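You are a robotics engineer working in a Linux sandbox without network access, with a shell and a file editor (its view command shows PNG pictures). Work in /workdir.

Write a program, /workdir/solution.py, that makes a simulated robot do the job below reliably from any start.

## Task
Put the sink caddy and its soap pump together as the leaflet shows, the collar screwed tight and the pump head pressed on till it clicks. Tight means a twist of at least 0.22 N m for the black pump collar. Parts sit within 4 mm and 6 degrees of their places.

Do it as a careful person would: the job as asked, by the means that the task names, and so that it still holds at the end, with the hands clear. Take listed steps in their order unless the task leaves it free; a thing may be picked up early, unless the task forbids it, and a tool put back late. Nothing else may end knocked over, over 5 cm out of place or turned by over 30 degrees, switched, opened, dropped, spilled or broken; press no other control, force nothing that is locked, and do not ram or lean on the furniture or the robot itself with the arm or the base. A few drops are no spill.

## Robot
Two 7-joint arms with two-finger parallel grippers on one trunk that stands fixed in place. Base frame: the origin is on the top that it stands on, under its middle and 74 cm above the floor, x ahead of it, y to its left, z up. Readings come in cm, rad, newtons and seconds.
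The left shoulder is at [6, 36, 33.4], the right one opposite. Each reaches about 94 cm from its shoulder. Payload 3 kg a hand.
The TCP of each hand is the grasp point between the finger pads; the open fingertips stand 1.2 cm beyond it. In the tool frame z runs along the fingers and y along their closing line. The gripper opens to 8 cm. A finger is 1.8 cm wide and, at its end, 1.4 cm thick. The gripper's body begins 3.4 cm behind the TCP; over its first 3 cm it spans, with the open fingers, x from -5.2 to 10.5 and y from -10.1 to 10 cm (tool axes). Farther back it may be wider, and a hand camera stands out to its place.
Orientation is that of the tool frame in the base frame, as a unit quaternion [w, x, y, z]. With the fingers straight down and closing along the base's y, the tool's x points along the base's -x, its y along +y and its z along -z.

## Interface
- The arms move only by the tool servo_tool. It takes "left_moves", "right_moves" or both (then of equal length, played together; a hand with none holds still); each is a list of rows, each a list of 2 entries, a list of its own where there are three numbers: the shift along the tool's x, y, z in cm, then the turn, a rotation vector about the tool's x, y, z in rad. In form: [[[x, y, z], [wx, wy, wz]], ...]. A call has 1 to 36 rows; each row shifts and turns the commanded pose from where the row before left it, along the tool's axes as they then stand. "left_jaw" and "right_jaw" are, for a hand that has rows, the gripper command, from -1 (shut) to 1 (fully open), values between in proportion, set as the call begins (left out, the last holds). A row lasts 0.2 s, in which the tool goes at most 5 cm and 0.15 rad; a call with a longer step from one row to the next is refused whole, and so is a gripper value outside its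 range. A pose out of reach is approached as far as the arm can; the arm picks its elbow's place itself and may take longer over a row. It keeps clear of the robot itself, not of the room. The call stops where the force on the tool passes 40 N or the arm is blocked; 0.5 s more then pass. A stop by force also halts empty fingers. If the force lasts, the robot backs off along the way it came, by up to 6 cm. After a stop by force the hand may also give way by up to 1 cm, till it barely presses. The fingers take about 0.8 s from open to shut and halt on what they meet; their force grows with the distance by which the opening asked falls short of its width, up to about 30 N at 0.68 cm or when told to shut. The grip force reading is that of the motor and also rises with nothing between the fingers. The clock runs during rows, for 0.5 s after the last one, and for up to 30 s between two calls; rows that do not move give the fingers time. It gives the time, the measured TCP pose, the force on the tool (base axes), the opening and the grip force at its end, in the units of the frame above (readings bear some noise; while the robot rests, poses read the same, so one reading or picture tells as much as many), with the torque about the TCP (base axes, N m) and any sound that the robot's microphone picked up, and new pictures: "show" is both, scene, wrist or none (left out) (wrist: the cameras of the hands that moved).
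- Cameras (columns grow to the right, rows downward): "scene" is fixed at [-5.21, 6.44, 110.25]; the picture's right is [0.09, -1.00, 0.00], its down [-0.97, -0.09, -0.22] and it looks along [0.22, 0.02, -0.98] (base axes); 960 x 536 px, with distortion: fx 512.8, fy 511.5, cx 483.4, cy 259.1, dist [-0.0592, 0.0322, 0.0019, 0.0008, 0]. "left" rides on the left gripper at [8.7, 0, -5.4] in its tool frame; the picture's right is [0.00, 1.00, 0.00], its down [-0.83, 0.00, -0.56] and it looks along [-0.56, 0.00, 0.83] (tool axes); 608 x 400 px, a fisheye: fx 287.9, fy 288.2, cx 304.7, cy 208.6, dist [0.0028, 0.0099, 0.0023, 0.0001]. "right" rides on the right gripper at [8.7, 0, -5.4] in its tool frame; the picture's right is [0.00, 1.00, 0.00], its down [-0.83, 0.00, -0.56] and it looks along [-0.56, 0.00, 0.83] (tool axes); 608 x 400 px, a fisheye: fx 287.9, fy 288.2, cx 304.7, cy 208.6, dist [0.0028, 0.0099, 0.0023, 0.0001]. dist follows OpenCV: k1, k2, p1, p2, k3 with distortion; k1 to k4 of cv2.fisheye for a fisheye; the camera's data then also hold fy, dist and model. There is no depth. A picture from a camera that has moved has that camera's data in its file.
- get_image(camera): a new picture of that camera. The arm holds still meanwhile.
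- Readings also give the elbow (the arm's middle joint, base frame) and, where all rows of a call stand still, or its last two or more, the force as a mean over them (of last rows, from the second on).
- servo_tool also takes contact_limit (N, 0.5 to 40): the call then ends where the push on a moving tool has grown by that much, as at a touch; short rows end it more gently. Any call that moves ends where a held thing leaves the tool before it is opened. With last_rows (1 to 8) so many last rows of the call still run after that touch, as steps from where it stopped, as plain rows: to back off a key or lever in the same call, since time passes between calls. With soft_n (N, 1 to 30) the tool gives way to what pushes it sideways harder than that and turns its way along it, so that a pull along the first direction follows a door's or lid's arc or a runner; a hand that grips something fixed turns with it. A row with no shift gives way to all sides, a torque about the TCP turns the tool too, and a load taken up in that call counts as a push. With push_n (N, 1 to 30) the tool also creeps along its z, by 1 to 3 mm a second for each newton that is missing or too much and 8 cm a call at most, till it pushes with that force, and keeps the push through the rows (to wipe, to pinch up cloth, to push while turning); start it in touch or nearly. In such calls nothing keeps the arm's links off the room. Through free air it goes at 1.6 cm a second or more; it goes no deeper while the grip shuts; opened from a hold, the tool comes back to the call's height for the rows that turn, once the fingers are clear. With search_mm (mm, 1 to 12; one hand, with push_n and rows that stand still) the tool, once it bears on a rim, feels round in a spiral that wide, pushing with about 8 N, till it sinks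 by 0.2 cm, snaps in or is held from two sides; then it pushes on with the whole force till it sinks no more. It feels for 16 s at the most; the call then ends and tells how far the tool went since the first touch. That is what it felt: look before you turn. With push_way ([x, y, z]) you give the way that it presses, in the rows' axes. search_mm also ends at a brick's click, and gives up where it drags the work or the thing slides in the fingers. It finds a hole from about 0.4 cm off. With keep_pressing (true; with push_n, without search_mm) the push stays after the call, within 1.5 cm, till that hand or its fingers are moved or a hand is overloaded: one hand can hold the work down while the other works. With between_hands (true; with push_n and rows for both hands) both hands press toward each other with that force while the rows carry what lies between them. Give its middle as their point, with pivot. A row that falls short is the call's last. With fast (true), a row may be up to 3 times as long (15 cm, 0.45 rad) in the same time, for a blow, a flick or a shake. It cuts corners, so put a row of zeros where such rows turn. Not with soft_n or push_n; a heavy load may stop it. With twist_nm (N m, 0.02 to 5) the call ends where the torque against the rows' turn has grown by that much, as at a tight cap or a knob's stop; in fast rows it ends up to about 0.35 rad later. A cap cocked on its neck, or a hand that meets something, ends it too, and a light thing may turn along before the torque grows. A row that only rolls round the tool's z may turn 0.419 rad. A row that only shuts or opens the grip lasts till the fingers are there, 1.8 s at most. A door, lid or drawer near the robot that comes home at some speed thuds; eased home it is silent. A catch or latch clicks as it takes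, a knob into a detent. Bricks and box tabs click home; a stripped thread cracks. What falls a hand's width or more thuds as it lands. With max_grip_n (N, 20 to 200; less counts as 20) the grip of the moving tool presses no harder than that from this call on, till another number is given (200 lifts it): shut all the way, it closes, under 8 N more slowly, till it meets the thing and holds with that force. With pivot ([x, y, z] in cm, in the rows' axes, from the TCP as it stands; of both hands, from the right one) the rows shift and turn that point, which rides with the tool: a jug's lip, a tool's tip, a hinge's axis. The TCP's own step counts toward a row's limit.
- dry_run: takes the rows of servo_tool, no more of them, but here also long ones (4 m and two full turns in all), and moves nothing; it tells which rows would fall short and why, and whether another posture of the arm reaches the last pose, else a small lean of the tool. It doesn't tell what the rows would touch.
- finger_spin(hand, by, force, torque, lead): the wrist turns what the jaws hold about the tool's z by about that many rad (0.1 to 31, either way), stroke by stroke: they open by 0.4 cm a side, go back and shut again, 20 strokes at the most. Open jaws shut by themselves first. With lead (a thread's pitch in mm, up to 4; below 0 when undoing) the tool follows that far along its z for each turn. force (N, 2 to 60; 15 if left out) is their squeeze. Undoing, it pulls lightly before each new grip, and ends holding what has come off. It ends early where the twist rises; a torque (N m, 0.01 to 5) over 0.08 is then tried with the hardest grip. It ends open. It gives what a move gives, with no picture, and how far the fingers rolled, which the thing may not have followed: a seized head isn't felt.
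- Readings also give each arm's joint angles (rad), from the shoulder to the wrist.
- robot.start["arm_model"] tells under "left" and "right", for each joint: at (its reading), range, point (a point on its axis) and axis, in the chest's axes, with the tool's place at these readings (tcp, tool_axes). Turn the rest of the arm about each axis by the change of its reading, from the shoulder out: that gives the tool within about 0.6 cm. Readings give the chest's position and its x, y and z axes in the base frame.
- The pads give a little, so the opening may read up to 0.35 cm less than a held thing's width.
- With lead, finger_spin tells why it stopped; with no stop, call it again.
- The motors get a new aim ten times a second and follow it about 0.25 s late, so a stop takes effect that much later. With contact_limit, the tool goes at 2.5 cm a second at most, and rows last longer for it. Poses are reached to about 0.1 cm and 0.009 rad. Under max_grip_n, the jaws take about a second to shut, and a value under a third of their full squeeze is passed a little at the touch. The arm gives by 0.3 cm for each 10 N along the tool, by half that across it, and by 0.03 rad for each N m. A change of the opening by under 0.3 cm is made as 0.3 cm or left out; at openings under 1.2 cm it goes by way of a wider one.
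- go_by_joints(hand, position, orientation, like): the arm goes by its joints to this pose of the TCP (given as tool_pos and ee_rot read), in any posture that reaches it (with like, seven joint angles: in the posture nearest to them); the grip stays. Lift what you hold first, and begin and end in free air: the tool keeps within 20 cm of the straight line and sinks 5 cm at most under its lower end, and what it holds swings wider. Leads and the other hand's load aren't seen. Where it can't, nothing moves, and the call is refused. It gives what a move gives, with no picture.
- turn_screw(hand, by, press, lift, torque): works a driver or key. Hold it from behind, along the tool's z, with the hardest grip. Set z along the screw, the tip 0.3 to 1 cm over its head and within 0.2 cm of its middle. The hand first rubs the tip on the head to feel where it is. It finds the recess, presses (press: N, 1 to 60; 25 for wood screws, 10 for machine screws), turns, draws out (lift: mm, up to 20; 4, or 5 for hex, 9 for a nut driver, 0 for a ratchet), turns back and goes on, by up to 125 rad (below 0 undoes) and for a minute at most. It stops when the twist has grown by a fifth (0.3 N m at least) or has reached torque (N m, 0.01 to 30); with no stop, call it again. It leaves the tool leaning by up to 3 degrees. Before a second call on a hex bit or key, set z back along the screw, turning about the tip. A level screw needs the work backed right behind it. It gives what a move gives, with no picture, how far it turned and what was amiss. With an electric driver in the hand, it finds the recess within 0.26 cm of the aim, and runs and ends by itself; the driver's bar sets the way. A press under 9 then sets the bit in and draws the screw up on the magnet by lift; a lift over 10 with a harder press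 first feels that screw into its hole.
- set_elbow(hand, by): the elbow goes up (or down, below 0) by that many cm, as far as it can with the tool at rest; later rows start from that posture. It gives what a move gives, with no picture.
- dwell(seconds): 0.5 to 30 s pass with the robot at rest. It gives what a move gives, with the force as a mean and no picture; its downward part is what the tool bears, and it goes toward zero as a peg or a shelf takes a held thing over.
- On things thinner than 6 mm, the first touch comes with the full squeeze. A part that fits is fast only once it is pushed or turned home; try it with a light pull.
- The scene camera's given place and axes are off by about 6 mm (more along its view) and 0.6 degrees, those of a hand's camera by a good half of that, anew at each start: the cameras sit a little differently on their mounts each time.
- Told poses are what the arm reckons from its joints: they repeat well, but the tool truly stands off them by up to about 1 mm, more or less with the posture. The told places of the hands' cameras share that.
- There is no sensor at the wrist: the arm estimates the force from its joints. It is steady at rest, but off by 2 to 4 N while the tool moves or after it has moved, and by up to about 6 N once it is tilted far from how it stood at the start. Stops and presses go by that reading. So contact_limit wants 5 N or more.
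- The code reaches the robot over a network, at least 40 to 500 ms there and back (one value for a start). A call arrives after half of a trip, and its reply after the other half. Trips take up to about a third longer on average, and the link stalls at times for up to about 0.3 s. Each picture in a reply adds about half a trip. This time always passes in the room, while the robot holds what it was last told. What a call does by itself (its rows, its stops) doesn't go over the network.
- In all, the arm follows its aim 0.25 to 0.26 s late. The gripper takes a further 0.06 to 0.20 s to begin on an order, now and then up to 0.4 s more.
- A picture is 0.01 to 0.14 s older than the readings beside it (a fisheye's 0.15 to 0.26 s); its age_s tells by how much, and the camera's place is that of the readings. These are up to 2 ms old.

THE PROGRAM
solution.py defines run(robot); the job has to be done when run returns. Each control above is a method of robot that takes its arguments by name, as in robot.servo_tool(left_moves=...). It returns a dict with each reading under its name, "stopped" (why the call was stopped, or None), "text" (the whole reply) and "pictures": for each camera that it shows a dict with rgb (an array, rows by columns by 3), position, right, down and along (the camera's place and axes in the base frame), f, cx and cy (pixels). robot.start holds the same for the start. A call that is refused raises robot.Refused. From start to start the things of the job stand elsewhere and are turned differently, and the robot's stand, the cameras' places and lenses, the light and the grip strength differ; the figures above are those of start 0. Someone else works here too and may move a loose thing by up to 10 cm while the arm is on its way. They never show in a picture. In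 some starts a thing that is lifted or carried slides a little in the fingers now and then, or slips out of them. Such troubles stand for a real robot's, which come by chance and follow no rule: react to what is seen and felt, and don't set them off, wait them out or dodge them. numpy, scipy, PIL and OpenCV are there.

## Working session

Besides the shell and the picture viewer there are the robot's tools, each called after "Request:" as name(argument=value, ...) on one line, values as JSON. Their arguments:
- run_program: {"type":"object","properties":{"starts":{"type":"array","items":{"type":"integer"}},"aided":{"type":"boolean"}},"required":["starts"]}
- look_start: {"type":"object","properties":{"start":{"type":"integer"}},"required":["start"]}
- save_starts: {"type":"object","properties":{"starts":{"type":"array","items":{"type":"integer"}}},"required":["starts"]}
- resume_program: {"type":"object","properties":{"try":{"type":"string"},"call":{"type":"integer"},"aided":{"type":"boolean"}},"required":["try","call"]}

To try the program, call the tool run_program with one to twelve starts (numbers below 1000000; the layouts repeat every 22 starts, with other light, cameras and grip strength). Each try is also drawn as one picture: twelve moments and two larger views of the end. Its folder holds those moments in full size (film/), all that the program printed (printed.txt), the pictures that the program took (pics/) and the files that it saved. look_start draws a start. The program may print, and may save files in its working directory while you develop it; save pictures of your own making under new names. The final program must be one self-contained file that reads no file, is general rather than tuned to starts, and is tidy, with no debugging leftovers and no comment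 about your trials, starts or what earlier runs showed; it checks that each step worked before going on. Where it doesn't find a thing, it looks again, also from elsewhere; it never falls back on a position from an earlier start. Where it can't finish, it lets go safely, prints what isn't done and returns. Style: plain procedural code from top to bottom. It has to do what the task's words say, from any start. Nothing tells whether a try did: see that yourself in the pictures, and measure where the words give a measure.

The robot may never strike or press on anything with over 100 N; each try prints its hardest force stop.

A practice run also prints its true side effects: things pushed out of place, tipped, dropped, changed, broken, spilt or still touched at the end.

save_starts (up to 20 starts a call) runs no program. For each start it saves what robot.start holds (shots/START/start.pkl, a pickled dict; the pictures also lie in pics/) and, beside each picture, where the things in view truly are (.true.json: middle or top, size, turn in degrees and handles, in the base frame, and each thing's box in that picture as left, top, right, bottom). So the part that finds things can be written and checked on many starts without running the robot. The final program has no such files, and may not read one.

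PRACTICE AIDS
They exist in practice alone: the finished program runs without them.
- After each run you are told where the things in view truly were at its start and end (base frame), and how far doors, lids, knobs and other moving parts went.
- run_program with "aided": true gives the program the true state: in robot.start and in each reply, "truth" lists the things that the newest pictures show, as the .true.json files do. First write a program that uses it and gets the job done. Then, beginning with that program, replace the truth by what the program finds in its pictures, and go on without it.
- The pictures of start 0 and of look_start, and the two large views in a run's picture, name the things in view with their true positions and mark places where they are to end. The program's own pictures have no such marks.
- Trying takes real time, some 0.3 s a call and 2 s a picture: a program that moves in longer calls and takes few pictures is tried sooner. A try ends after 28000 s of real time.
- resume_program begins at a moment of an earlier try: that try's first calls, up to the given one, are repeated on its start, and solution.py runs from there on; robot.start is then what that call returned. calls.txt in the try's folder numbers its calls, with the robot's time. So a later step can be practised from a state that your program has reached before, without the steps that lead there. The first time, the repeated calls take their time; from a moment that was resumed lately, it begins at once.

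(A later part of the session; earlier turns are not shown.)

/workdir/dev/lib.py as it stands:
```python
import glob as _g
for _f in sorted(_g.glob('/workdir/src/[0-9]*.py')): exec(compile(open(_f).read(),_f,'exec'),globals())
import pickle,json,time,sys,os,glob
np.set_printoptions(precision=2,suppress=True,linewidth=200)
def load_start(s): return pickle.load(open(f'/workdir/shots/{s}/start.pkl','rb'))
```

```bash
cd /workdir && cat dev/build.py dev/harness.py dev/exp2.py dev/wv.py dev/fake.py /tmp/t7.py; ls runs/011_start7; cat runs/011_start7/log.txt | cut -c1-200 | head -80
```

```text
import glob,sys
def text(extra=None,upto=None):
    fs=sorted(glob.glob('/workdir/src/[0-9]*.py'))
    s=''.join(open(f).read() for f in fs)
    for e in (extra or []): s+='\n\n'+open(e).read()
    return s
if __name__=='__main__':
    open('/workdir/solution.py','w').write(text(sys.argv[1:]).rstrip('\n')+'\n')
import pickle, time, glob, os, json, traceback
np.set_printoptions(precision=2, suppress=True, linewidth=220)
DEV = Record(n=0, calls=0, t0=time.time(), truth={}, fits=0)
NAMES={'square soap bottle':'bottle','white pump barrel':'barrel','steel valve ball':'ball','pump spring':'spring','pump plunger':'plunger','square rail post':'post','steel cloth rail':'rail','slatted drip grid':'grid','scouring stone':'stone','orange brush cup':'cup','wooden palm brush':'brush','black pump collar':'collar','steel pump head':'head','caddy leaflet':'leaflet','blue pump board':'pump board','blue caddy board':'caddy board','green caddy base':'base'}
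def note(*a):
    a=[round(float(x),2) if isinstance(x,(float,np.floating)) else x for x in a]
    print('[%d t%.0f r%.0f]'%(DEV.calls,world.reply['t'],time.time()-DEV.t0),*a,file=open('log.txt','a'))
def dev_text():
    import re
    t=world.reply['text'];return ' | '.join(l for l in t.split('\n') if not re.match(r'(left_|right_|chest|t:|truth)',l))[:500]
class Spy:
    def __init__(s,robot): s.r=robot;s.Refused=robot.Refused;s.start=robot.start
    def __getattr__(s,k):
        f=getattr(s.r,k)
        def call(**kw):
            try: r=f(**kw)
            finally: DEV.calls+=1
            if r.get('truth'):
                DEV.truth.update(truth_list(r['truth']))
            if r.get('stopped') and 'contact_limit' not in kw: note('STOP',k,r['stopped'][:150])
            if 'leant' in r.get('text',''): note('LEANT',[l for l in r['text'].split('\n') if 'leant' in l])
            for key in r:
                if 'sound' in key or 'heard' in key: note('SOUND',k,r[key])
            return r
        return call
def truth_list(truth):
    out={}
    for t in truth:
        n=NAMES.get(t['name'])
        if n=='post': n='post 2' if 'post 1' in out else 'post 1'
        if n: out[n]=t
    return out
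def tr(*names):
    return ' '.join('%s=%s y%s t%s'%(n,DEV.truth[n]['centre'],DEV.truth[n]['yaw'],DEV.truth[n]['tilt']) for n in names if n in DEV.truth)
def truth_things(truth):
    out={}
    for n,t in truth.items():
        th=make_thing(n,np.eye(4))
        R=turn(Z*(t['yaw']+90)*DEG)
        if t['tilt']>60 and n!='ball': R=turn(Z*(t['yaw']+90)*DEG)@turn(-Y*np.pi/2)
        th.pose=shift(t['centre'])@R@shift(-th.shape.middle)
        out[n]=th
    return out
def slim(view):
    v=Record(**vars(view));v.image=np.clip(v.image,0,255).astype(np.uint8);v.slopes=v.strokes=v.colours=None;return v
def things_state():
    return {n:{k:v for k,v in vars(t).items() if k not in('shape','rough')} for n,t in world.things.items()}
def dev_view(view):
    view.id=DEV.calls
    pickle.dump(dict(view=slim(view),things=things_state(),mounts=world.mounts,truth=dict(DEV.truth)),open('w%04d.pkl'%DEV.calls,'wb'))
def dev_fit(tag,things,views,point=None):
    ims=[]
    for view in views[-3:]:
        c=moved(parent_pose(things[0],view)@things[0].pose,things[0].shape.middle) if point is None else point
        r=things[0].shape.radius+1 if point is None else 4.5
        uv=project(view,c);h=int(np.clip(r/np.linalg.norm(camera_pose(view)[:3,3]-c)*290,24,199))
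        x,y=np.clip(uv-h,0,[608-2*h,400-2*h]).astype(int);im=view.image[y:y+2*h,x:x+2*h];sc=400/(2*h)
        im=cv2.resize((np.clip(im/np.percentile(im,99.5),0,1)**0.8*255).astype(np.uint8),(400,400),interpolation=cv2.INTER_CUBIC)
        for t in things:
            s=outline(t,view,with_neighbours(things))
            if len(s[0]):
                for u,v in (project(view,moved(parent_pose(t,view)@t.pose,s[0]))-[x,y]+0.5)*sc-0.5: cv2.circle(im,(int(u*4),int(v*4)),4,(255,0,255) if t is things[0] else (0,255,255),-1,cv2.LINE_AA,2)
        ims.append(im[::-1,::-1])
    im=np.ascontiguousarray(np.hstack(ims));cv2.putText(im,'%d %s %s'%(DEV.calls,tag,things[0].name),(4,16),0,0.55,(255,255,0),2)
    cv2.imwrite('f%04d_%s.jpg'%(DEV.calls,tag),im[...,::-1])
    note(tag,*['%s %s s%.2f'%(t.name,moved(pose_of(t),t.shape.middle),edge_support(t,views,things)[0])+(' lean%s'%(pose_of(t)[:2,2]/DEG)) for t in things],'TRUE',tr(*[t.name for t in things]))
def dev_mark(tag):
    w={k:v for k,v in vars(world).items() if k not in('robot','things','reply')}
    pickle.dump(dict(w=w,things=things_state(),reply={k:v for k,v in world.reply.items() if k!='pictures'},calls=DEV.calls,truth=DEV.truth,tag=tag),open('ck_%04d.pkl'%DEV.calls,'wb'))
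    note('=== MARK',tag)
def dev_restore(file):
    c=pickle.load(open(file,'rb'));vars(world).update(c['w']);world.reply=c['reply'];DEV.calls=c['calls'];DEV.truth=c['truth']
    world.things={}
    for n,d in c['things'].items():
        world.things[n]=make_thing(n,d['pose']);vars(world.things[n]).update(d)
    return c['tag']
def dev_resume(robot):
    """True if this is a resumed try (state comes from /workdir/resume.txt)."""
    if 'arm_model' in robot.start and robot.start.get('t',0)==0: return None
    tag=dev_restore(open('/workdir/resume.txt').read().strip());world.robot=robot
    note('resumed',tag,robot.start.get('t'),world.reply['t'])
    return tag
def truth_world():
    T=truth_things(DEV.truth)
    if 'pump board' not in T: T['pump board']=make_thing('pump board',T['barrel'].pose@shift(-8.5,7.2,-0.8))
    if 'caddy board' not in T: T['caddy board']=make_thing('caddy board',T['post 1'].pose@turn(-Z*np.pi/2)@shift(-9.5,-6.2,-1.0))
    if 'base' not in T:
        m=(T['pump board'].pose[:3,3]+T['caddy board'].pose[:3,3])/2-[2.8,0,0]
        T['base']=make_thing('base',shift(29 if m[0]<31.5 else 34,round((m[1]-0.8)/5)*5+0.8,0))
    world.things=T;b=T['base'].pose[:3,3];world.origin=b*[1,1,0]
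def calibrate():
    base=world.things['base'];views=[];point=moved(base.pose,[0,0,2])
    for hand in HANDS:
        side=1 if hand=='left' else -1
        for bearing,slope in ((-side*90,55),(0,75),(side*70,60)):
            watch(hand,point,from_bearing(bearing,slope),(22,26),['base'])
            views.append(take_view(hand))
        park(hand)
    loose=[loosen_thing(base,[1,1,0.04,0.001,0.001,0.02])]+[loosen(world.mounts,h,world.lenses[h][:3,3],[0.3]*3+[0.006]*3) for h in HANDS]+[loosen(v,'nudge',np.zeros(3),STEADY) for v in views]
    adjust([base],views,loose,(8,6,4,3,2,1.5))
    note('base',base.pose[:3,3],tr('base'),edge_support(base,views),[moved(world.mounts[h],world.lenses[h][:3,3])-world.lenses[h][:3,3] for h in HANDS])
def put(name,seat_of,on,hands,entry,force=10,release=True):
    T=world.things;thing=T[name];seat=seat_of()
    t=time.time();plan=plan_move(thing,seat,hands);note('plan',name,time.time()-t,plan.hand,plan.cost,plan.grip.pose[:3,3],plan.grip.pose[:3,2],plan.pick.joints[0],plan.place.joints[0])
    pick(thing,plan)
    point=moved(seat.pose,entry)-seat.way*seat.depth
    early=carry(thing,plan,seat,point)
    measure_both(thing,[T[n] for n in on],point)
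    seat=seat_of()
    short=slide_in(thing,shift(-seat.way*early)@seat.pose,seat.way,seat.depth-early,force)
    note('early',early,'short',short)
    if release: done(thing,plan,seat)
    return plan,seat
def done(thing,plan,seat):
    let_go(thing,plan.grip.width+1.0)
    views=[take_view(h) for h in HANDS]
    dev_fit('after',[thing],views,moved(thing.pose,thing.shape.middle+Z*thing.shape.middle[2]*0.7))
def run(robot):
    robot=Spy(robot)
    try: steps(robot)
    except Exception: note(traceback.format_exc());print(traceback.format_exc()[-600:])
def steps(robot):
    tag=dev_resume(robot)
    order=['start','bottle','barrel','ball','spring','plunger','collar','spin','head']
    k=order.index(tag) if tag else 0
    L=('left','right')
    for step in order[k:]:
        if step=='start':
            wake(robot);DEV.truth=truth_list(robot.start['truth']);truth_world()
            world.samples={h:slim(make_view(robot.start['pictures'][h],h)) for h in HANDS}
            park('right');park('left');calibrate();continue
        dev_mark(step);T=world.things
        if step=='bottle': put('bottle',lambda:make_seat(T['base'].pose@shift(-1.41,9.8,0.75),1.65,['base']),['base'],L,[0,0,0])
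        if step=='barrel':
            plan=None
            put('barrel',lambda:make_seat(T['bottle'].pose@shift(0,0,1.05),10.55,['bottle'],early=0.4),['bottle'],L,[0,0,0])
        if step=='ball': put('ball',lambda:make_seat(T['barrel'].pose@shift(0,0,11.8),0.0,['barrel'],early=0.2),['barrel'],L,[0,0,0])
        if step=='spring': put('spring',lambda:make_seat(T['barrel'].pose@shift(0,0,10.7),1.1,['barrel'],early=0.6),['barrel'],L,[0,0,0])
        if step=='plunger': put('plunger',lambda:make_seat(T['barrel'].pose@shift(0,0,10.6),1.2,['barrel'],early=0.4),['barrel'],L,[0,0,0])
    dev_mark('collar')
import sys,pickle,glob,numpy as np,cv2
from types import SimpleNamespace
# wv.py dir cols scale files(ids)   wrist views / fit pictures of a run -> /tmp/a.png
d=sys.argv[1];cols=int(sys.argv[2]);sc=float(sys.argv[3]);ims=[]
for a in sys.argv[4:]:
    if a[0]=='f':
        for f in sorted(glob.glob(f'{d}/f{int(a[1:]):04d}*.jpg')): ims.append(cv2.resize(cv2.imread(f),None,fx=sc,fy=sc,interpolation=cv2.INTER_AREA))
        continue
    im=pickle.load(open(f'{d}/w{int(a):04d}.pkl','rb'))['view'].image[::-1,::-1].astype(np.float32)
    im=cv2.resize((np.clip(im/np.percentile(im,99.5),0,1)**0.8*255).astype(np.uint8),None,fx=sc,fy=sc,interpolation=cv2.INTER_CUBIC)[...,::-1].copy()
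    cv2.putText(im,a,(4,16),0,0.6,(0,255,255),2);ims.append(im)
H=max(i.shape[0] for i in ims);W=max(i.shape[1] for i in ims)
out=np.zeros((H*((len(ims)+cols-1)//cols),W*cols,3),np.uint8)
for k,i in enumerate(ims): out[k//cols*H:k//cols*H+i.shape[0],k%cols*W:k%cols*W+i.shape[1]]=i
cv2.imwrite('/tmp/a.png',out)
# kinematic stand-in for the robot: moves exactly, no physics; for testing planners offline
class Fake:
    class Refused(Exception): pass
    def __init__(s,start):
        s.start=start;s.r={k:v for k,v in start.items() if k not in('pictures',)};s.legs=0;s.r['stopped']=None;s.grab=None
    def put(s,hand,q):
        T=tool_poses(hand,q)[0];s.r=dict(s.r);s.r[hand+'_joint angles']=list(q);s.r[hand+'_tool_pos']=T[:3,3].tolist();s.r[hand+'_ee_rot']=np.roll(Rotation.from_matrix(T[:3,:3]).as_quat(),1).tolist()
    def go_by_joints(s,hand,position,orientation,like):
        q=np.array(s.r[hand+'_joint angles']);s.put(hand,np.array(like));s.legs+=1;s.r['t']+=0.9+1.65*np.abs(q-like).max();return s.r
    def servo_tool(s,**kw):
        for hand in HANDS:
            rows=kw.get(hand+'_moves')
            if not rows: continue
            q=np.array(s.r[hand+'_joint angles']);T=tool_poses(hand,q)[0]
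            for a,b in rows: T=T@shift(a)@turn(b)
            q,ok=solve_joints(hand,T[None],q,25);s.put(hand,q[0]);s.r['t']+=0.5+0.2*len(rows)
            if hand+'_jaw' in kw:
                g=(kw[hand+'_jaw']+1)*4;s.r[hand+'_finger_gap']=g if g>0 or s.grab is None else s.grab-0.1
        return s.r
    def get_image(s,camera):
        p=dict(s.start['pictures'][camera]);T=tool_now(camera)@world.lenses[camera]
        p.update(position=T[:3,3],right=T[:3,0],down=T[:3,1],along=T[:3,2],rgb=np.full_like(p['rgb'],128));return dict(pictures={camera:p})
import os,sys;os.makedirs('/tmp/fk',exist_ok=True);os.chdir('/tmp/fk');os.system('rm -f /tmp/fk/*')
exec(open('/workdir/solution.py').read());exec(open('/workdir/dev/fake.py').read())
s=int(sys.argv[1]);st=pickle.load(open(f'/workdir/shots/{s}/start.pkl','rb'));st['truth']=json.load(open(f'/workdir/shots/{s}/pics/000_scene.true.json'))['things']
f=Fake(st);_pick=pick
def pick(thing,plan): f.grab=plan.grip.width;_pick(thing,plan)
dev_fit=lambda *a:None;dev_view=lambda *a:None
run(f)
calls.txt
ck_0016.pkl
ck_0036.pkl
ck_0057.pkl
ck_0076.pkl
ck_0097.pkl
ck_0116.pkl
f0019_refit.jpg
f0021_refit.jpg
f0030_both.jpg
f0036_after.jpg
f0039_refit.jpg
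f0041_refit.jpg
f0050_both.jpg
f0057_after.jpg
f0059_refit.jpg
f0061_refit.jpg
f0070_both.jpg
f0076_after.jpg
f0080_refit.jpg
f0082_refit.jpg
f0091_both.jpg
f0097_after.jpg
f0099_refit.jpg
f0101_refit.jpg
f0110_both.jpg
f0116_after.jpg
film
film.png
log.txt
pics
printed.txt
solution.py
w0004.pkl
w0006.pkl
w0008.pkl
w0011.pkl
w0013.pkl
w0015.pkl
w0019.pkl
w0021.pkl
w0029.pkl
w0030.pkl
w0035.pkl
w0036.pkl
w0039.pkl
w0041.pkl
w0049.pkl
w0050.pkl
w0056.pkl
w0057.pkl
w0059.pkl
w0061.pkl
w0069.pkl
w0070.pkl
w0075.pkl
w0076.pkl
w0080.pkl
w0082.pkl
w0090.pkl
w0091.pkl
w0096.pkl
w0097.pkl
w0099.pkl
w0101.pkl
w0109.pkl
w0110.pkl
w0115.pkl
w0116.pkl
[2 t5 r7] watch left 3.48 [33.97  4.55 14.9 ] [ 0.84 -0.02  0.    2.66 -0.    0.51 -0.73]
[4 t9 r12] watch left 3.41 [33.72  0.77 15.43] [0.78 0.09 0.07 2.44 0.27 0.8  0.65]
[6 t13 r18] watch left 3.81 [37.52 -9.67 12.65] [0.82 0.38 0.09 2.12 0.3  0.77 0.95]
[9 t18 r25] watch right 3.43 [34.02 -2.92 14.94] [ 0.87  0.01 -0.    2.62 -0.    0.52 -0.7 ]
[11 t22 r31] watch right 3.41 [33.75  0.78 15.47] [0.81 0.12 0.06 2.4  0.27 0.81 0.67]
[13 t26 r37] watch right 3.81 [37.55 11.21 12.67] [0.85 0.41 0.09 2.07 0.3  0.78 0.97]
[16 t31 r44] base [34.05  0.84 -0.01] base=[34.0, 0.8, 1.2] y-90.0 t0 (np.float64(0.7984465341872012), np.float64(16016.539046792)) [array([ 0.02,  0.  , -0.5 ]), array([-0.32,  0.09,  0.32])]
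[16 t31 r44] === MARK bottle
[16 t31 r45] plan bottle 0.76 left 1.14 [0.13 0.   8.68] [-0.26  0.   -0.97] [ 0.16 -0.19  0.02  2.77 -0.36  0.71 -0.81] [ 0.74 -0.06 -0.03  2.68  0.25  0.73  0.5 ]
[19 t36 r50] refit bottle [40.93 34.11  6.62] s0.86 lean[-0.17  0.13] TRUE bottle=[40.9, 34.1, 6.6] y17.0 t0
[21 t38 r53] refit bottle [40.94 34.13  6.64] s0.83 lean[-0.07  0.09] TRUE bottle=[40.9, 34.1, 6.6] y17.0 t0
[23 t42 r56] gripped bottle None 5.58 5.6 [ 1.1 -0.7  0.1]
[24 t43 r59] lifted 5.58 [-0.4  1.2 -2.3]
[27 t49 r71] watch right 5.88 [32.79 -5.53  9.61] [ 0.5   0.12  0.24  2.7   2.    0.58 -2.74]
[30 t55 r84] both bottle [32.62 10.72  9.37] s0.54 lean[-0.08 -0.47] base [33.86  0.84  1.16] s0.62 lean[-0.03  0.05] TRUE bottle=[32.7, 10.7, 9.3] y90.0 t0 base=[34.0, 0.8, 1.2] y-90.0 t0
[32 t61 r90] slid bottle None short -0.05 [ 0.2 -0.3  0. ] [ 0.06 -0.05 -0.05]
[32 t61 r90] early 0.0 short -0.05
[36 t64 r96] after bottle [32.66 10.6   6.45] s0.68 lean[-0.07 -0.06] TRUE bottle=[32.7, 10.6, 6.4] y90.0 t0
[36 t64 r96] === MARK barrel
[36 t64 r97] plan barrel 1.11 left 1.0 [-0.    0.   12.05] [ 0.  0. -1.] [ 0.33 -0.17  0.    2.66 -0.    0.66  0.59] [ 0.66 -0.48  0.1   2.72  0.06  0.91  0.71]
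[39 t69 r102] refit barrel [45.26 22.59  6.72] s0.74 lean[0.22 0.08] TRUE barrel=[45.3, 22.6, 6.7] y-90.0 t0
[41 t71 r105] refit barrel [45.26 22.59  6.76] s0.75 lean[0.19 0.12] TRUE barrel=[45.3, 22.6, 6.7] y-90.0 t0
[43 t74 r108] gripped barrel None 2.07 2.18 [0.1 0.6 0.6]
[44 t77 r111] lifted 2.07 [ 0.4 -0.7  0. ]
[47 t81 r120] watch right 5.76 [32.79 -9.59 21.98] [ 0.33 -0.44  0.46  2.84  0.68  0.62 -1.35]
[50 t86 r129] both barrel [32.61 10.63 19.56] s0.59 lean[-0.39 -0.25] bottle [32.63 10.61  6.4 ] s0.77 lean[-0.08 -0.06] TRUE barrel=[32.7, 10.6, 19.3] y-105.0 t0 bottle=[32.7, 10.6, 6.4] y90.0 t0
[53 t104 r151] slid barrel stopped in row 36 (left hand): the force on the tool changed by as much as was asked; the commanded pose now lies on the row's line, as far along as the tool got short 0.15 
[53 t104 r151] early 0.0 short 0.15
[57 t108 r157] after barrel [32.6  10.52  7.7 ] s0.49 lean[-0.16  0.09] TRUE barrel=[32.7, 10.5, 7.5] y-105.0 t0
[57 t108 r157] === MARK ball
[57 t108 r161] plan ball 3.89 left 1.25 [-0.    0.    1.35] [ 0.  0. -1.] [ 0.29  0.23  0.    2.53 -0.    0.39  0.08] [ 0.73 -0.16 -0.02  2.67  0.22  0.85  0.54]
[59 t114 r167] refit ball [50.3  23.01  1.5 ] s0.47 lean[ 0. -0.] TRUE ball=[50.2, 23.0, 1.5] y168.0 t0
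[61 t116 r170] refit ball [50.22 23.08  1.5 ] s0.52 lean[0.   0.01] TRUE ball=[50.2, 23.0, 1.5] y168.0 t0
[63 t120 r173] gripped ball None 1.22 1.4 [0.2 0.4 1.5]
[64 t121 r174] lifted 1.22 [ 1.8  0.2 -0.4]
[67 t127 r186] watch right 5.97 [32.72 -5.55 16.98] [ 0.55 -0.16  0.33  2.78  1.36  0.38 -1.93]
[70 t132 r194] both ball [32.53 10.55 15.74] s0.45 lean[15.2  0.1] barrel [32.68 10.56  7.63] s0.61 lean[-0.13  0.1 ] TRUE ball=[32.5, 10.5, 15.7] y180.0 t15 barrel=[32.7, 10.5, 7.5] y-105.0 t0
[72 t136 r197] slid ball None short 0.01 [-1.4  1.1  1.4] [0.06 0.04 0.01]
[72 t136 r197] early 0.0 short 0.01
[76 t139 r202] after ball [32.73 10.61 14.25] s0.03 lean[-0.12 -0.11] TRUE ball=[32.7, 10.5, 9.3] y180.0 t3
[76 t139 r202] === MARK spring
[76 t139 r217] plan spring 14.85 left 2.81 [0.13 0.   2.53] [-0.26  0.   -0.97] [ 0.57  0.07 -0.06  2.77  0.93  0.29  1.17] [ 0.71 -0.19 -0.01  2.66  0.21  0.88  0.54]
[80 t159 r232] refit spring [40.14 17.4   1.1 ] s0.69 lean[-0.02 -0.13] TRUE spring=[40.1, 17.3, 1.1] y179.0 t0
[82 t161 r235] refit spring [40.09 17.41  1.11] s0.66 lean[-0.09 -0.3 ] TRUE spring=[40.1, 17.3, 1.1] y179.0 t0
[84 t164 r238] gripped spring None 1.33 1.45 [1.1 1.6 0.8]
[85 t166 r240] lifted 1.33 [-0.5  0.  -2.1]
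[88 t172 r251] watch right 5.64 [32.8  -9.64 23.27] [ 0.32 -0.48  0.46  2.83  0.67  0.67 -1.33]
[91 t176 r259] both spring [32.66 10.63 15.9 ] s0.58 lean[ 1.57 -0.44] barrel [32.71 10.56  7.59] s0.54 lean[-0.11  0.1 ] TRUE spring=[32.6, 10.6, 15.9] y80.0 t0 barrel=[32.7, 10.5, 7.5] y-105.0 t0
[93 t181 r263] slid spring None short -0.02 [0.8 0.9 1.3] [-0.02 -0.02 -0.02]
[93 t181 r263] early 0.0 short -0.02
[97 t185 r269] after spring [32.67 10.55 13.47] s0.21 lean[ 0.08 -0.09] TRUE spring=[32.6, 10.5, 11.1] y81.0 t3
[97 t185 r269] === MARK plunger
[97 t185 r284] plan plunger 15.23 left 2.17 [0.25 0.   4.13] [-0.5   0.   -0.87] [-0.18  0.08 -0.01  2.61  0.09  0.97  0.07] [ 0.68 -0.09 -0.06  2.5   0.31  1.19  0.43]
[99 t203 r297] refit plunger [34.32 39.93  3.  ] s0.70 lean[-0.24 -0.11] TRUE plunger=[34.3, 39.9, 3.0] y79.0 t0
[101 t205 r301] refit plunger [34.36 39.96  3.01] s0.76 lean[0.74 0.32] TRUE plunger=[34.3, 39.9, 3.0] y79.0 t0
[103 t208 r305] gripped plunger None 0.82 0.9 [-0.6  0.6  1.8]
[104 t210 r308] lifted 0.82 [ 0.2  1.7 -2.7]
[107 t215 r321] watch right 6.23 [36.99 -5.03 20.73] [ 0.54 -0.13  0.06  2.65  1.26  0.78 -2.25]
[110 t221 r333] both plunger [32.74 10.62 16.87] s0.64 lean[-0.11 -0.55] barrel [32.72 10.53  7.54] s0.54 lean[-0.09  0.1 ] TRUE plunger=[32.7, 10.6, 16.9] y59.0 t1 barrel=[32.6, 10.5, 7.5] y-105.0 t0
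[112 t226 r341] slid plunger None short 0.04 [ 1.9 -0.2  1.1] [-0.01  0.02  0.04]
[112 t226 r341] early 0.0 short 0.04
[116 t229 r347] after plunger [32.7  10.57 14.43] s0.51 lean[ 0.03 -0.08] TRUE plunger=[32.6, 10.6, 14.4] y61.0 t2
[116 t229 r347] === MARK collar
[116 t229 r347] === MARK spin
[116 t229 r347] === MARK head
[116 t229 r347] === MARK collar
```

```bash
cd /workdir && python dev/wv.py runs/011_start7 2 0.7 f30 f50 f70 f91 f110 f116 f97 f76; tail -n 25 runs/011_start11/log.txt | cut -c1-260; nproc; free -g | head -2
```

```text
Refused: it found no way there; nothing moved

During handling of the above exception, another exception occurred:

Traceback (most recent call last):
  File "solution.py", line 1298, in run
    try: steps(robot)
         ~~~~~^^^^^^^
  File "solution.py", line 1315, in steps
    if step=='ball': put('ball',lambda:make_seat(T['barrel'].pose@shift(0,0,11.8),0.0,['barrel'],early=0.2),['barrel'],L,[0,0,0])
                     ~~~^^^^^^^^^^^^^^^^^^^^^^^^^^^^^^^^^^^^^^^^^^^^^^^^^^^^^^^^^^^^^^^^^^^^^^^^^^^^^^^^^^^^^^^^^^^^^^^^^^^^^^^^^
  File "solution.py", line 1285, in put
    early=carry(thing,plan,seat,point)
  File "solution.py", line 1145, in carry
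    travel(hand, place.chain[0], place.joints[0])
    ~~~~~~^^^^^^^^^^^^^^^^^^^^^^^^^^^^^^^^^^^^^^^
  File "solution.py", line 827, in travel
    go_leg(hand, leg)
    ~~~~~~^^^^^^^^^^^
  File "solution.py", line 809, in go_leg
    raise Trouble(f'the {hand} arm refused a move ({refusal})')
<run_path>.Trouble: the right arm refused a move (it found no way there; nothing moved)

2
               total        used        free      shared  buff/cache   available
Mem:               3           0           3           0           0           3
```

View /tmp/a.png

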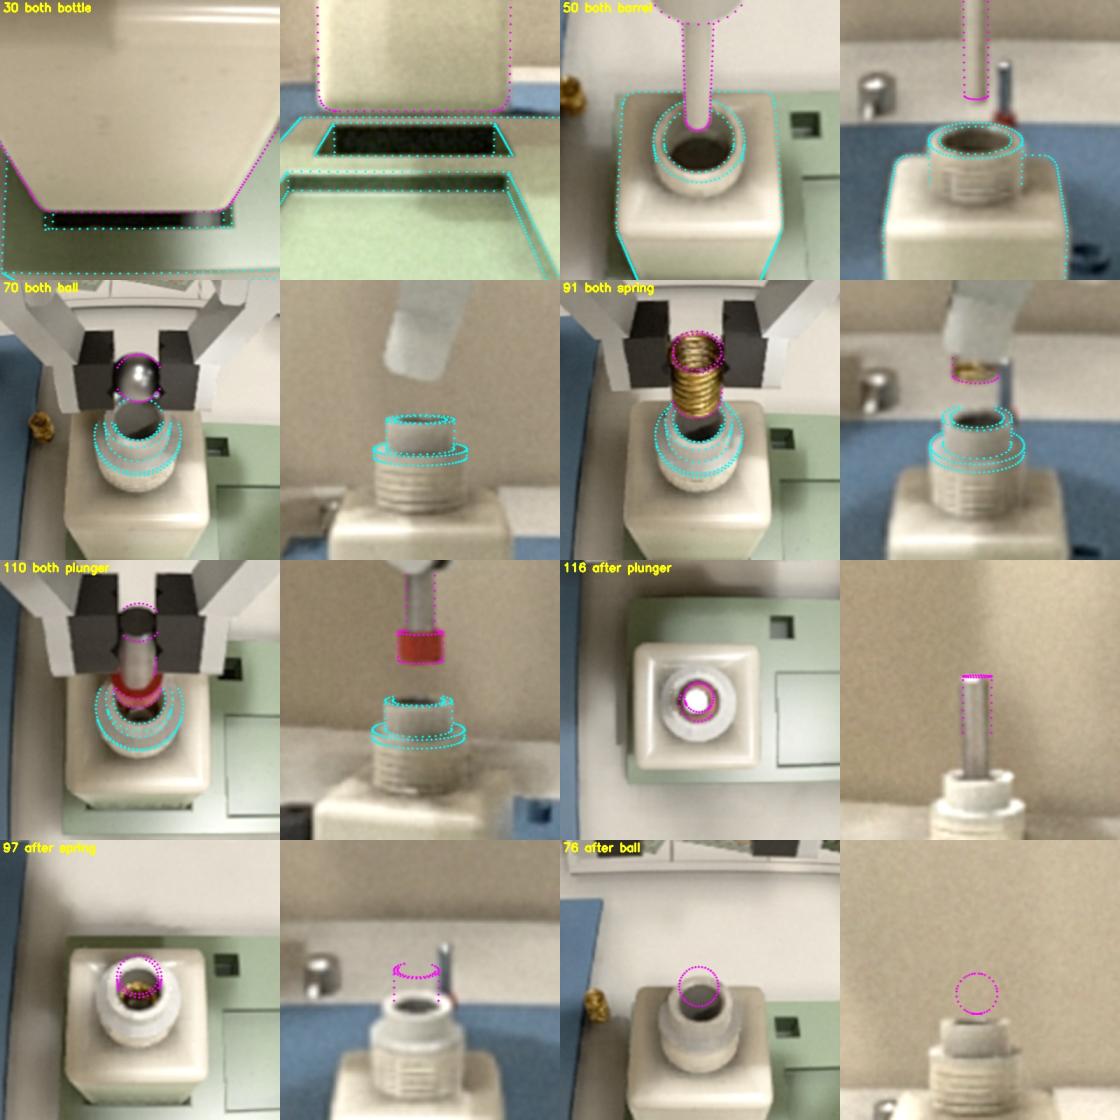

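```bash
cd /workdir && grep -n "ball" runs/011_start11/log.txt | cut -c1-260 | head; tail -n 5 runs/011_start11/calls.txt | cut -c1-400; grep -h -i "refus" runs/*/calls.txt | cut -c1-200 | head; cat dev/data.py
```

```text
30:[59 t148 r204] === MARK ball
31:[59 t148 r213] plan ball 8.24 right 3.06 [-0.    0.    1.35] [ 0.  0. -1.] [ 0.95  1.03  0.49  1.2  -0.49  1.03 -2.69] [ 1.24  0.48 -0.01  1.8   0.    0.86  1.24]
32:[64 t170 r230] refit ball [28.51 36.3   1.5 ] s0.70 lean[-0. -0.] TRUE ball=[28.5, 36.3, 1.5] y-61.0 t0
33:[66 t172 r234] refit ball [28.5 36.3  1.5] s0.69 lean[-0.01 -0.01] TRUE ball=[28.5, 36.3, 1.5] y-61.0 t0
34:[68 t177 r237] gripped ball None 1.26 1.4 [ 1.1 -0.9  1.6]
61:    if step=='ball': put('ball',lambda:make_seat(T['barrel'].pose@shift(0,0,11.8),0.0,['barrel'],early=0.2),['barrel'],L,[0,0,0])
65 172.3 s servo_tool
66 172.8 s get_image
67 175.6 s servo_tool
68 177.2 s servo_tool
69 179.1 s servo_tool
exec(open('/workdir/dev/lib.py').read())
NAMES={'square soap bottle':'bottle','white pump barrel':'barrel','steel valve ball':'ball','pump spring':'spring','pump plunger':'plunger','square rail post':'post','steel cloth rail':'rail','slatted drip grid':'grid','scouring stone':'stone','orange brush cup':'cup','wooden palm brush':'brush','black pump collar':'collar','steel pump head':'head','caddy leaflet':'leaflet','blue pump board':'pump board','blue caddy board':'caddy board','green caddy base':'base'}
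def truth_things(truth):
    out={}
    for t in truth:
        n=NAMES.get(t['name'])
        if n is None: continue
        if n=='post': n='post 2' if 'post 1' in out else 'post 1'
        th=make_thing(n,np.eye(4))
        R=turn(Z*(t['yaw']+90)*DEG)
        if t['tilt']>60 and n!='ball': R=turn(Z*t['yaw']*DEG)@turn(X*np.pi/2)
        th.pose=shift(t['centre'])@R@shift(-th.shape.middle);th.truth=t
        out[n]=th
    return out
def load_run(d):
    st=pickle.load(open(d+'/start.pkl','rb'))
    wake(Record(start=st));V=[]
    for f in sorted(glob.glob(d+'/v*.pkl')):
        v=pickle.load(open(f,'rb'));world.reply=v['r']
        w=make_view(v['pic'],v['hand']);w.tag=v.get('tag');w.truth=v['truth'];w.i=len(V);V.append(w)
    return st,V
def overlay(view,things,scale=2,crop=None,gain=True,blockers=None,pad=20):
    im=view.image.copy()
    if crop=='auto':
        p=np.vstack([project(view,moved(parent_pose(t,view)@t.pose,t.shape.cloud)) for t in things])
        lo=np.clip(p.min(0)-pad,0,[im.shape[1]-20,im.shape[0]-20]).astype(int);hi=np.clip(p.max(0)+pad,20,[im.shape[1],im.shape[0]]).astype(int)
        crop=(lo[0],lo[1],hi[0]-lo[0],hi[1]-lo[1])
    x,y,w,h=crop or (0,0,im.shape[1],im.shape[0])
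    if scale>20: scale=scale/max(w,h)
    im=im[y:y+h,x:x+w]
    if gain: im=np.clip(im/np.percentile(im,99.5),0,1)**0.8*255
    im=cv2.resize(im.astype(np.uint8),None,fx=scale,fy=scale,interpolation=cv2.INTER_CUBIC)
    for t in things:
        s=outline(t,view,with_neighbours(things) if blockers is None else blockers)
        if len(s[0])==0: continue
        p=(project(view,moved(parent_pose(t,view)@t.pose,s[0]))-[x,y]+0.5)*scale-0.5
        for u,v in p: cv2.circle(im,(int(u*4),int(v*4)),4,(255,0,255),-1,cv2.LINE_AA,2)
    return im[::-1,::-1] if view.hand else im
def sheet(ims,cols,path='/tmp/a.png',labels=None):
    H=max(i.shape[0] for i in ims);W=max(i.shape[1] for i in ims)
    out=np.zeros((H*((len(ims)+cols-1)//cols),W*cols,3),np.uint8)
    for k,i in enumerate(ims):
        out[k//cols*H:k//cols*H+i.shape[0],k%cols*W:k%cols*W+i.shape[1]]=i
        if labels is not None: cv2.putText(out,str(labels[k]),(k%cols*W+4,k//cols*H+16),0,0.55,(255,255,0),2)
    cv2.imwrite(path,out[...,::-1])
def all_truth(st,V):
    T=truth_things(st['truth'])
    for v in V:
        for n,t in truth_things(v.truth or []).items():
            if n not in T: T[n]=t
    return T
```

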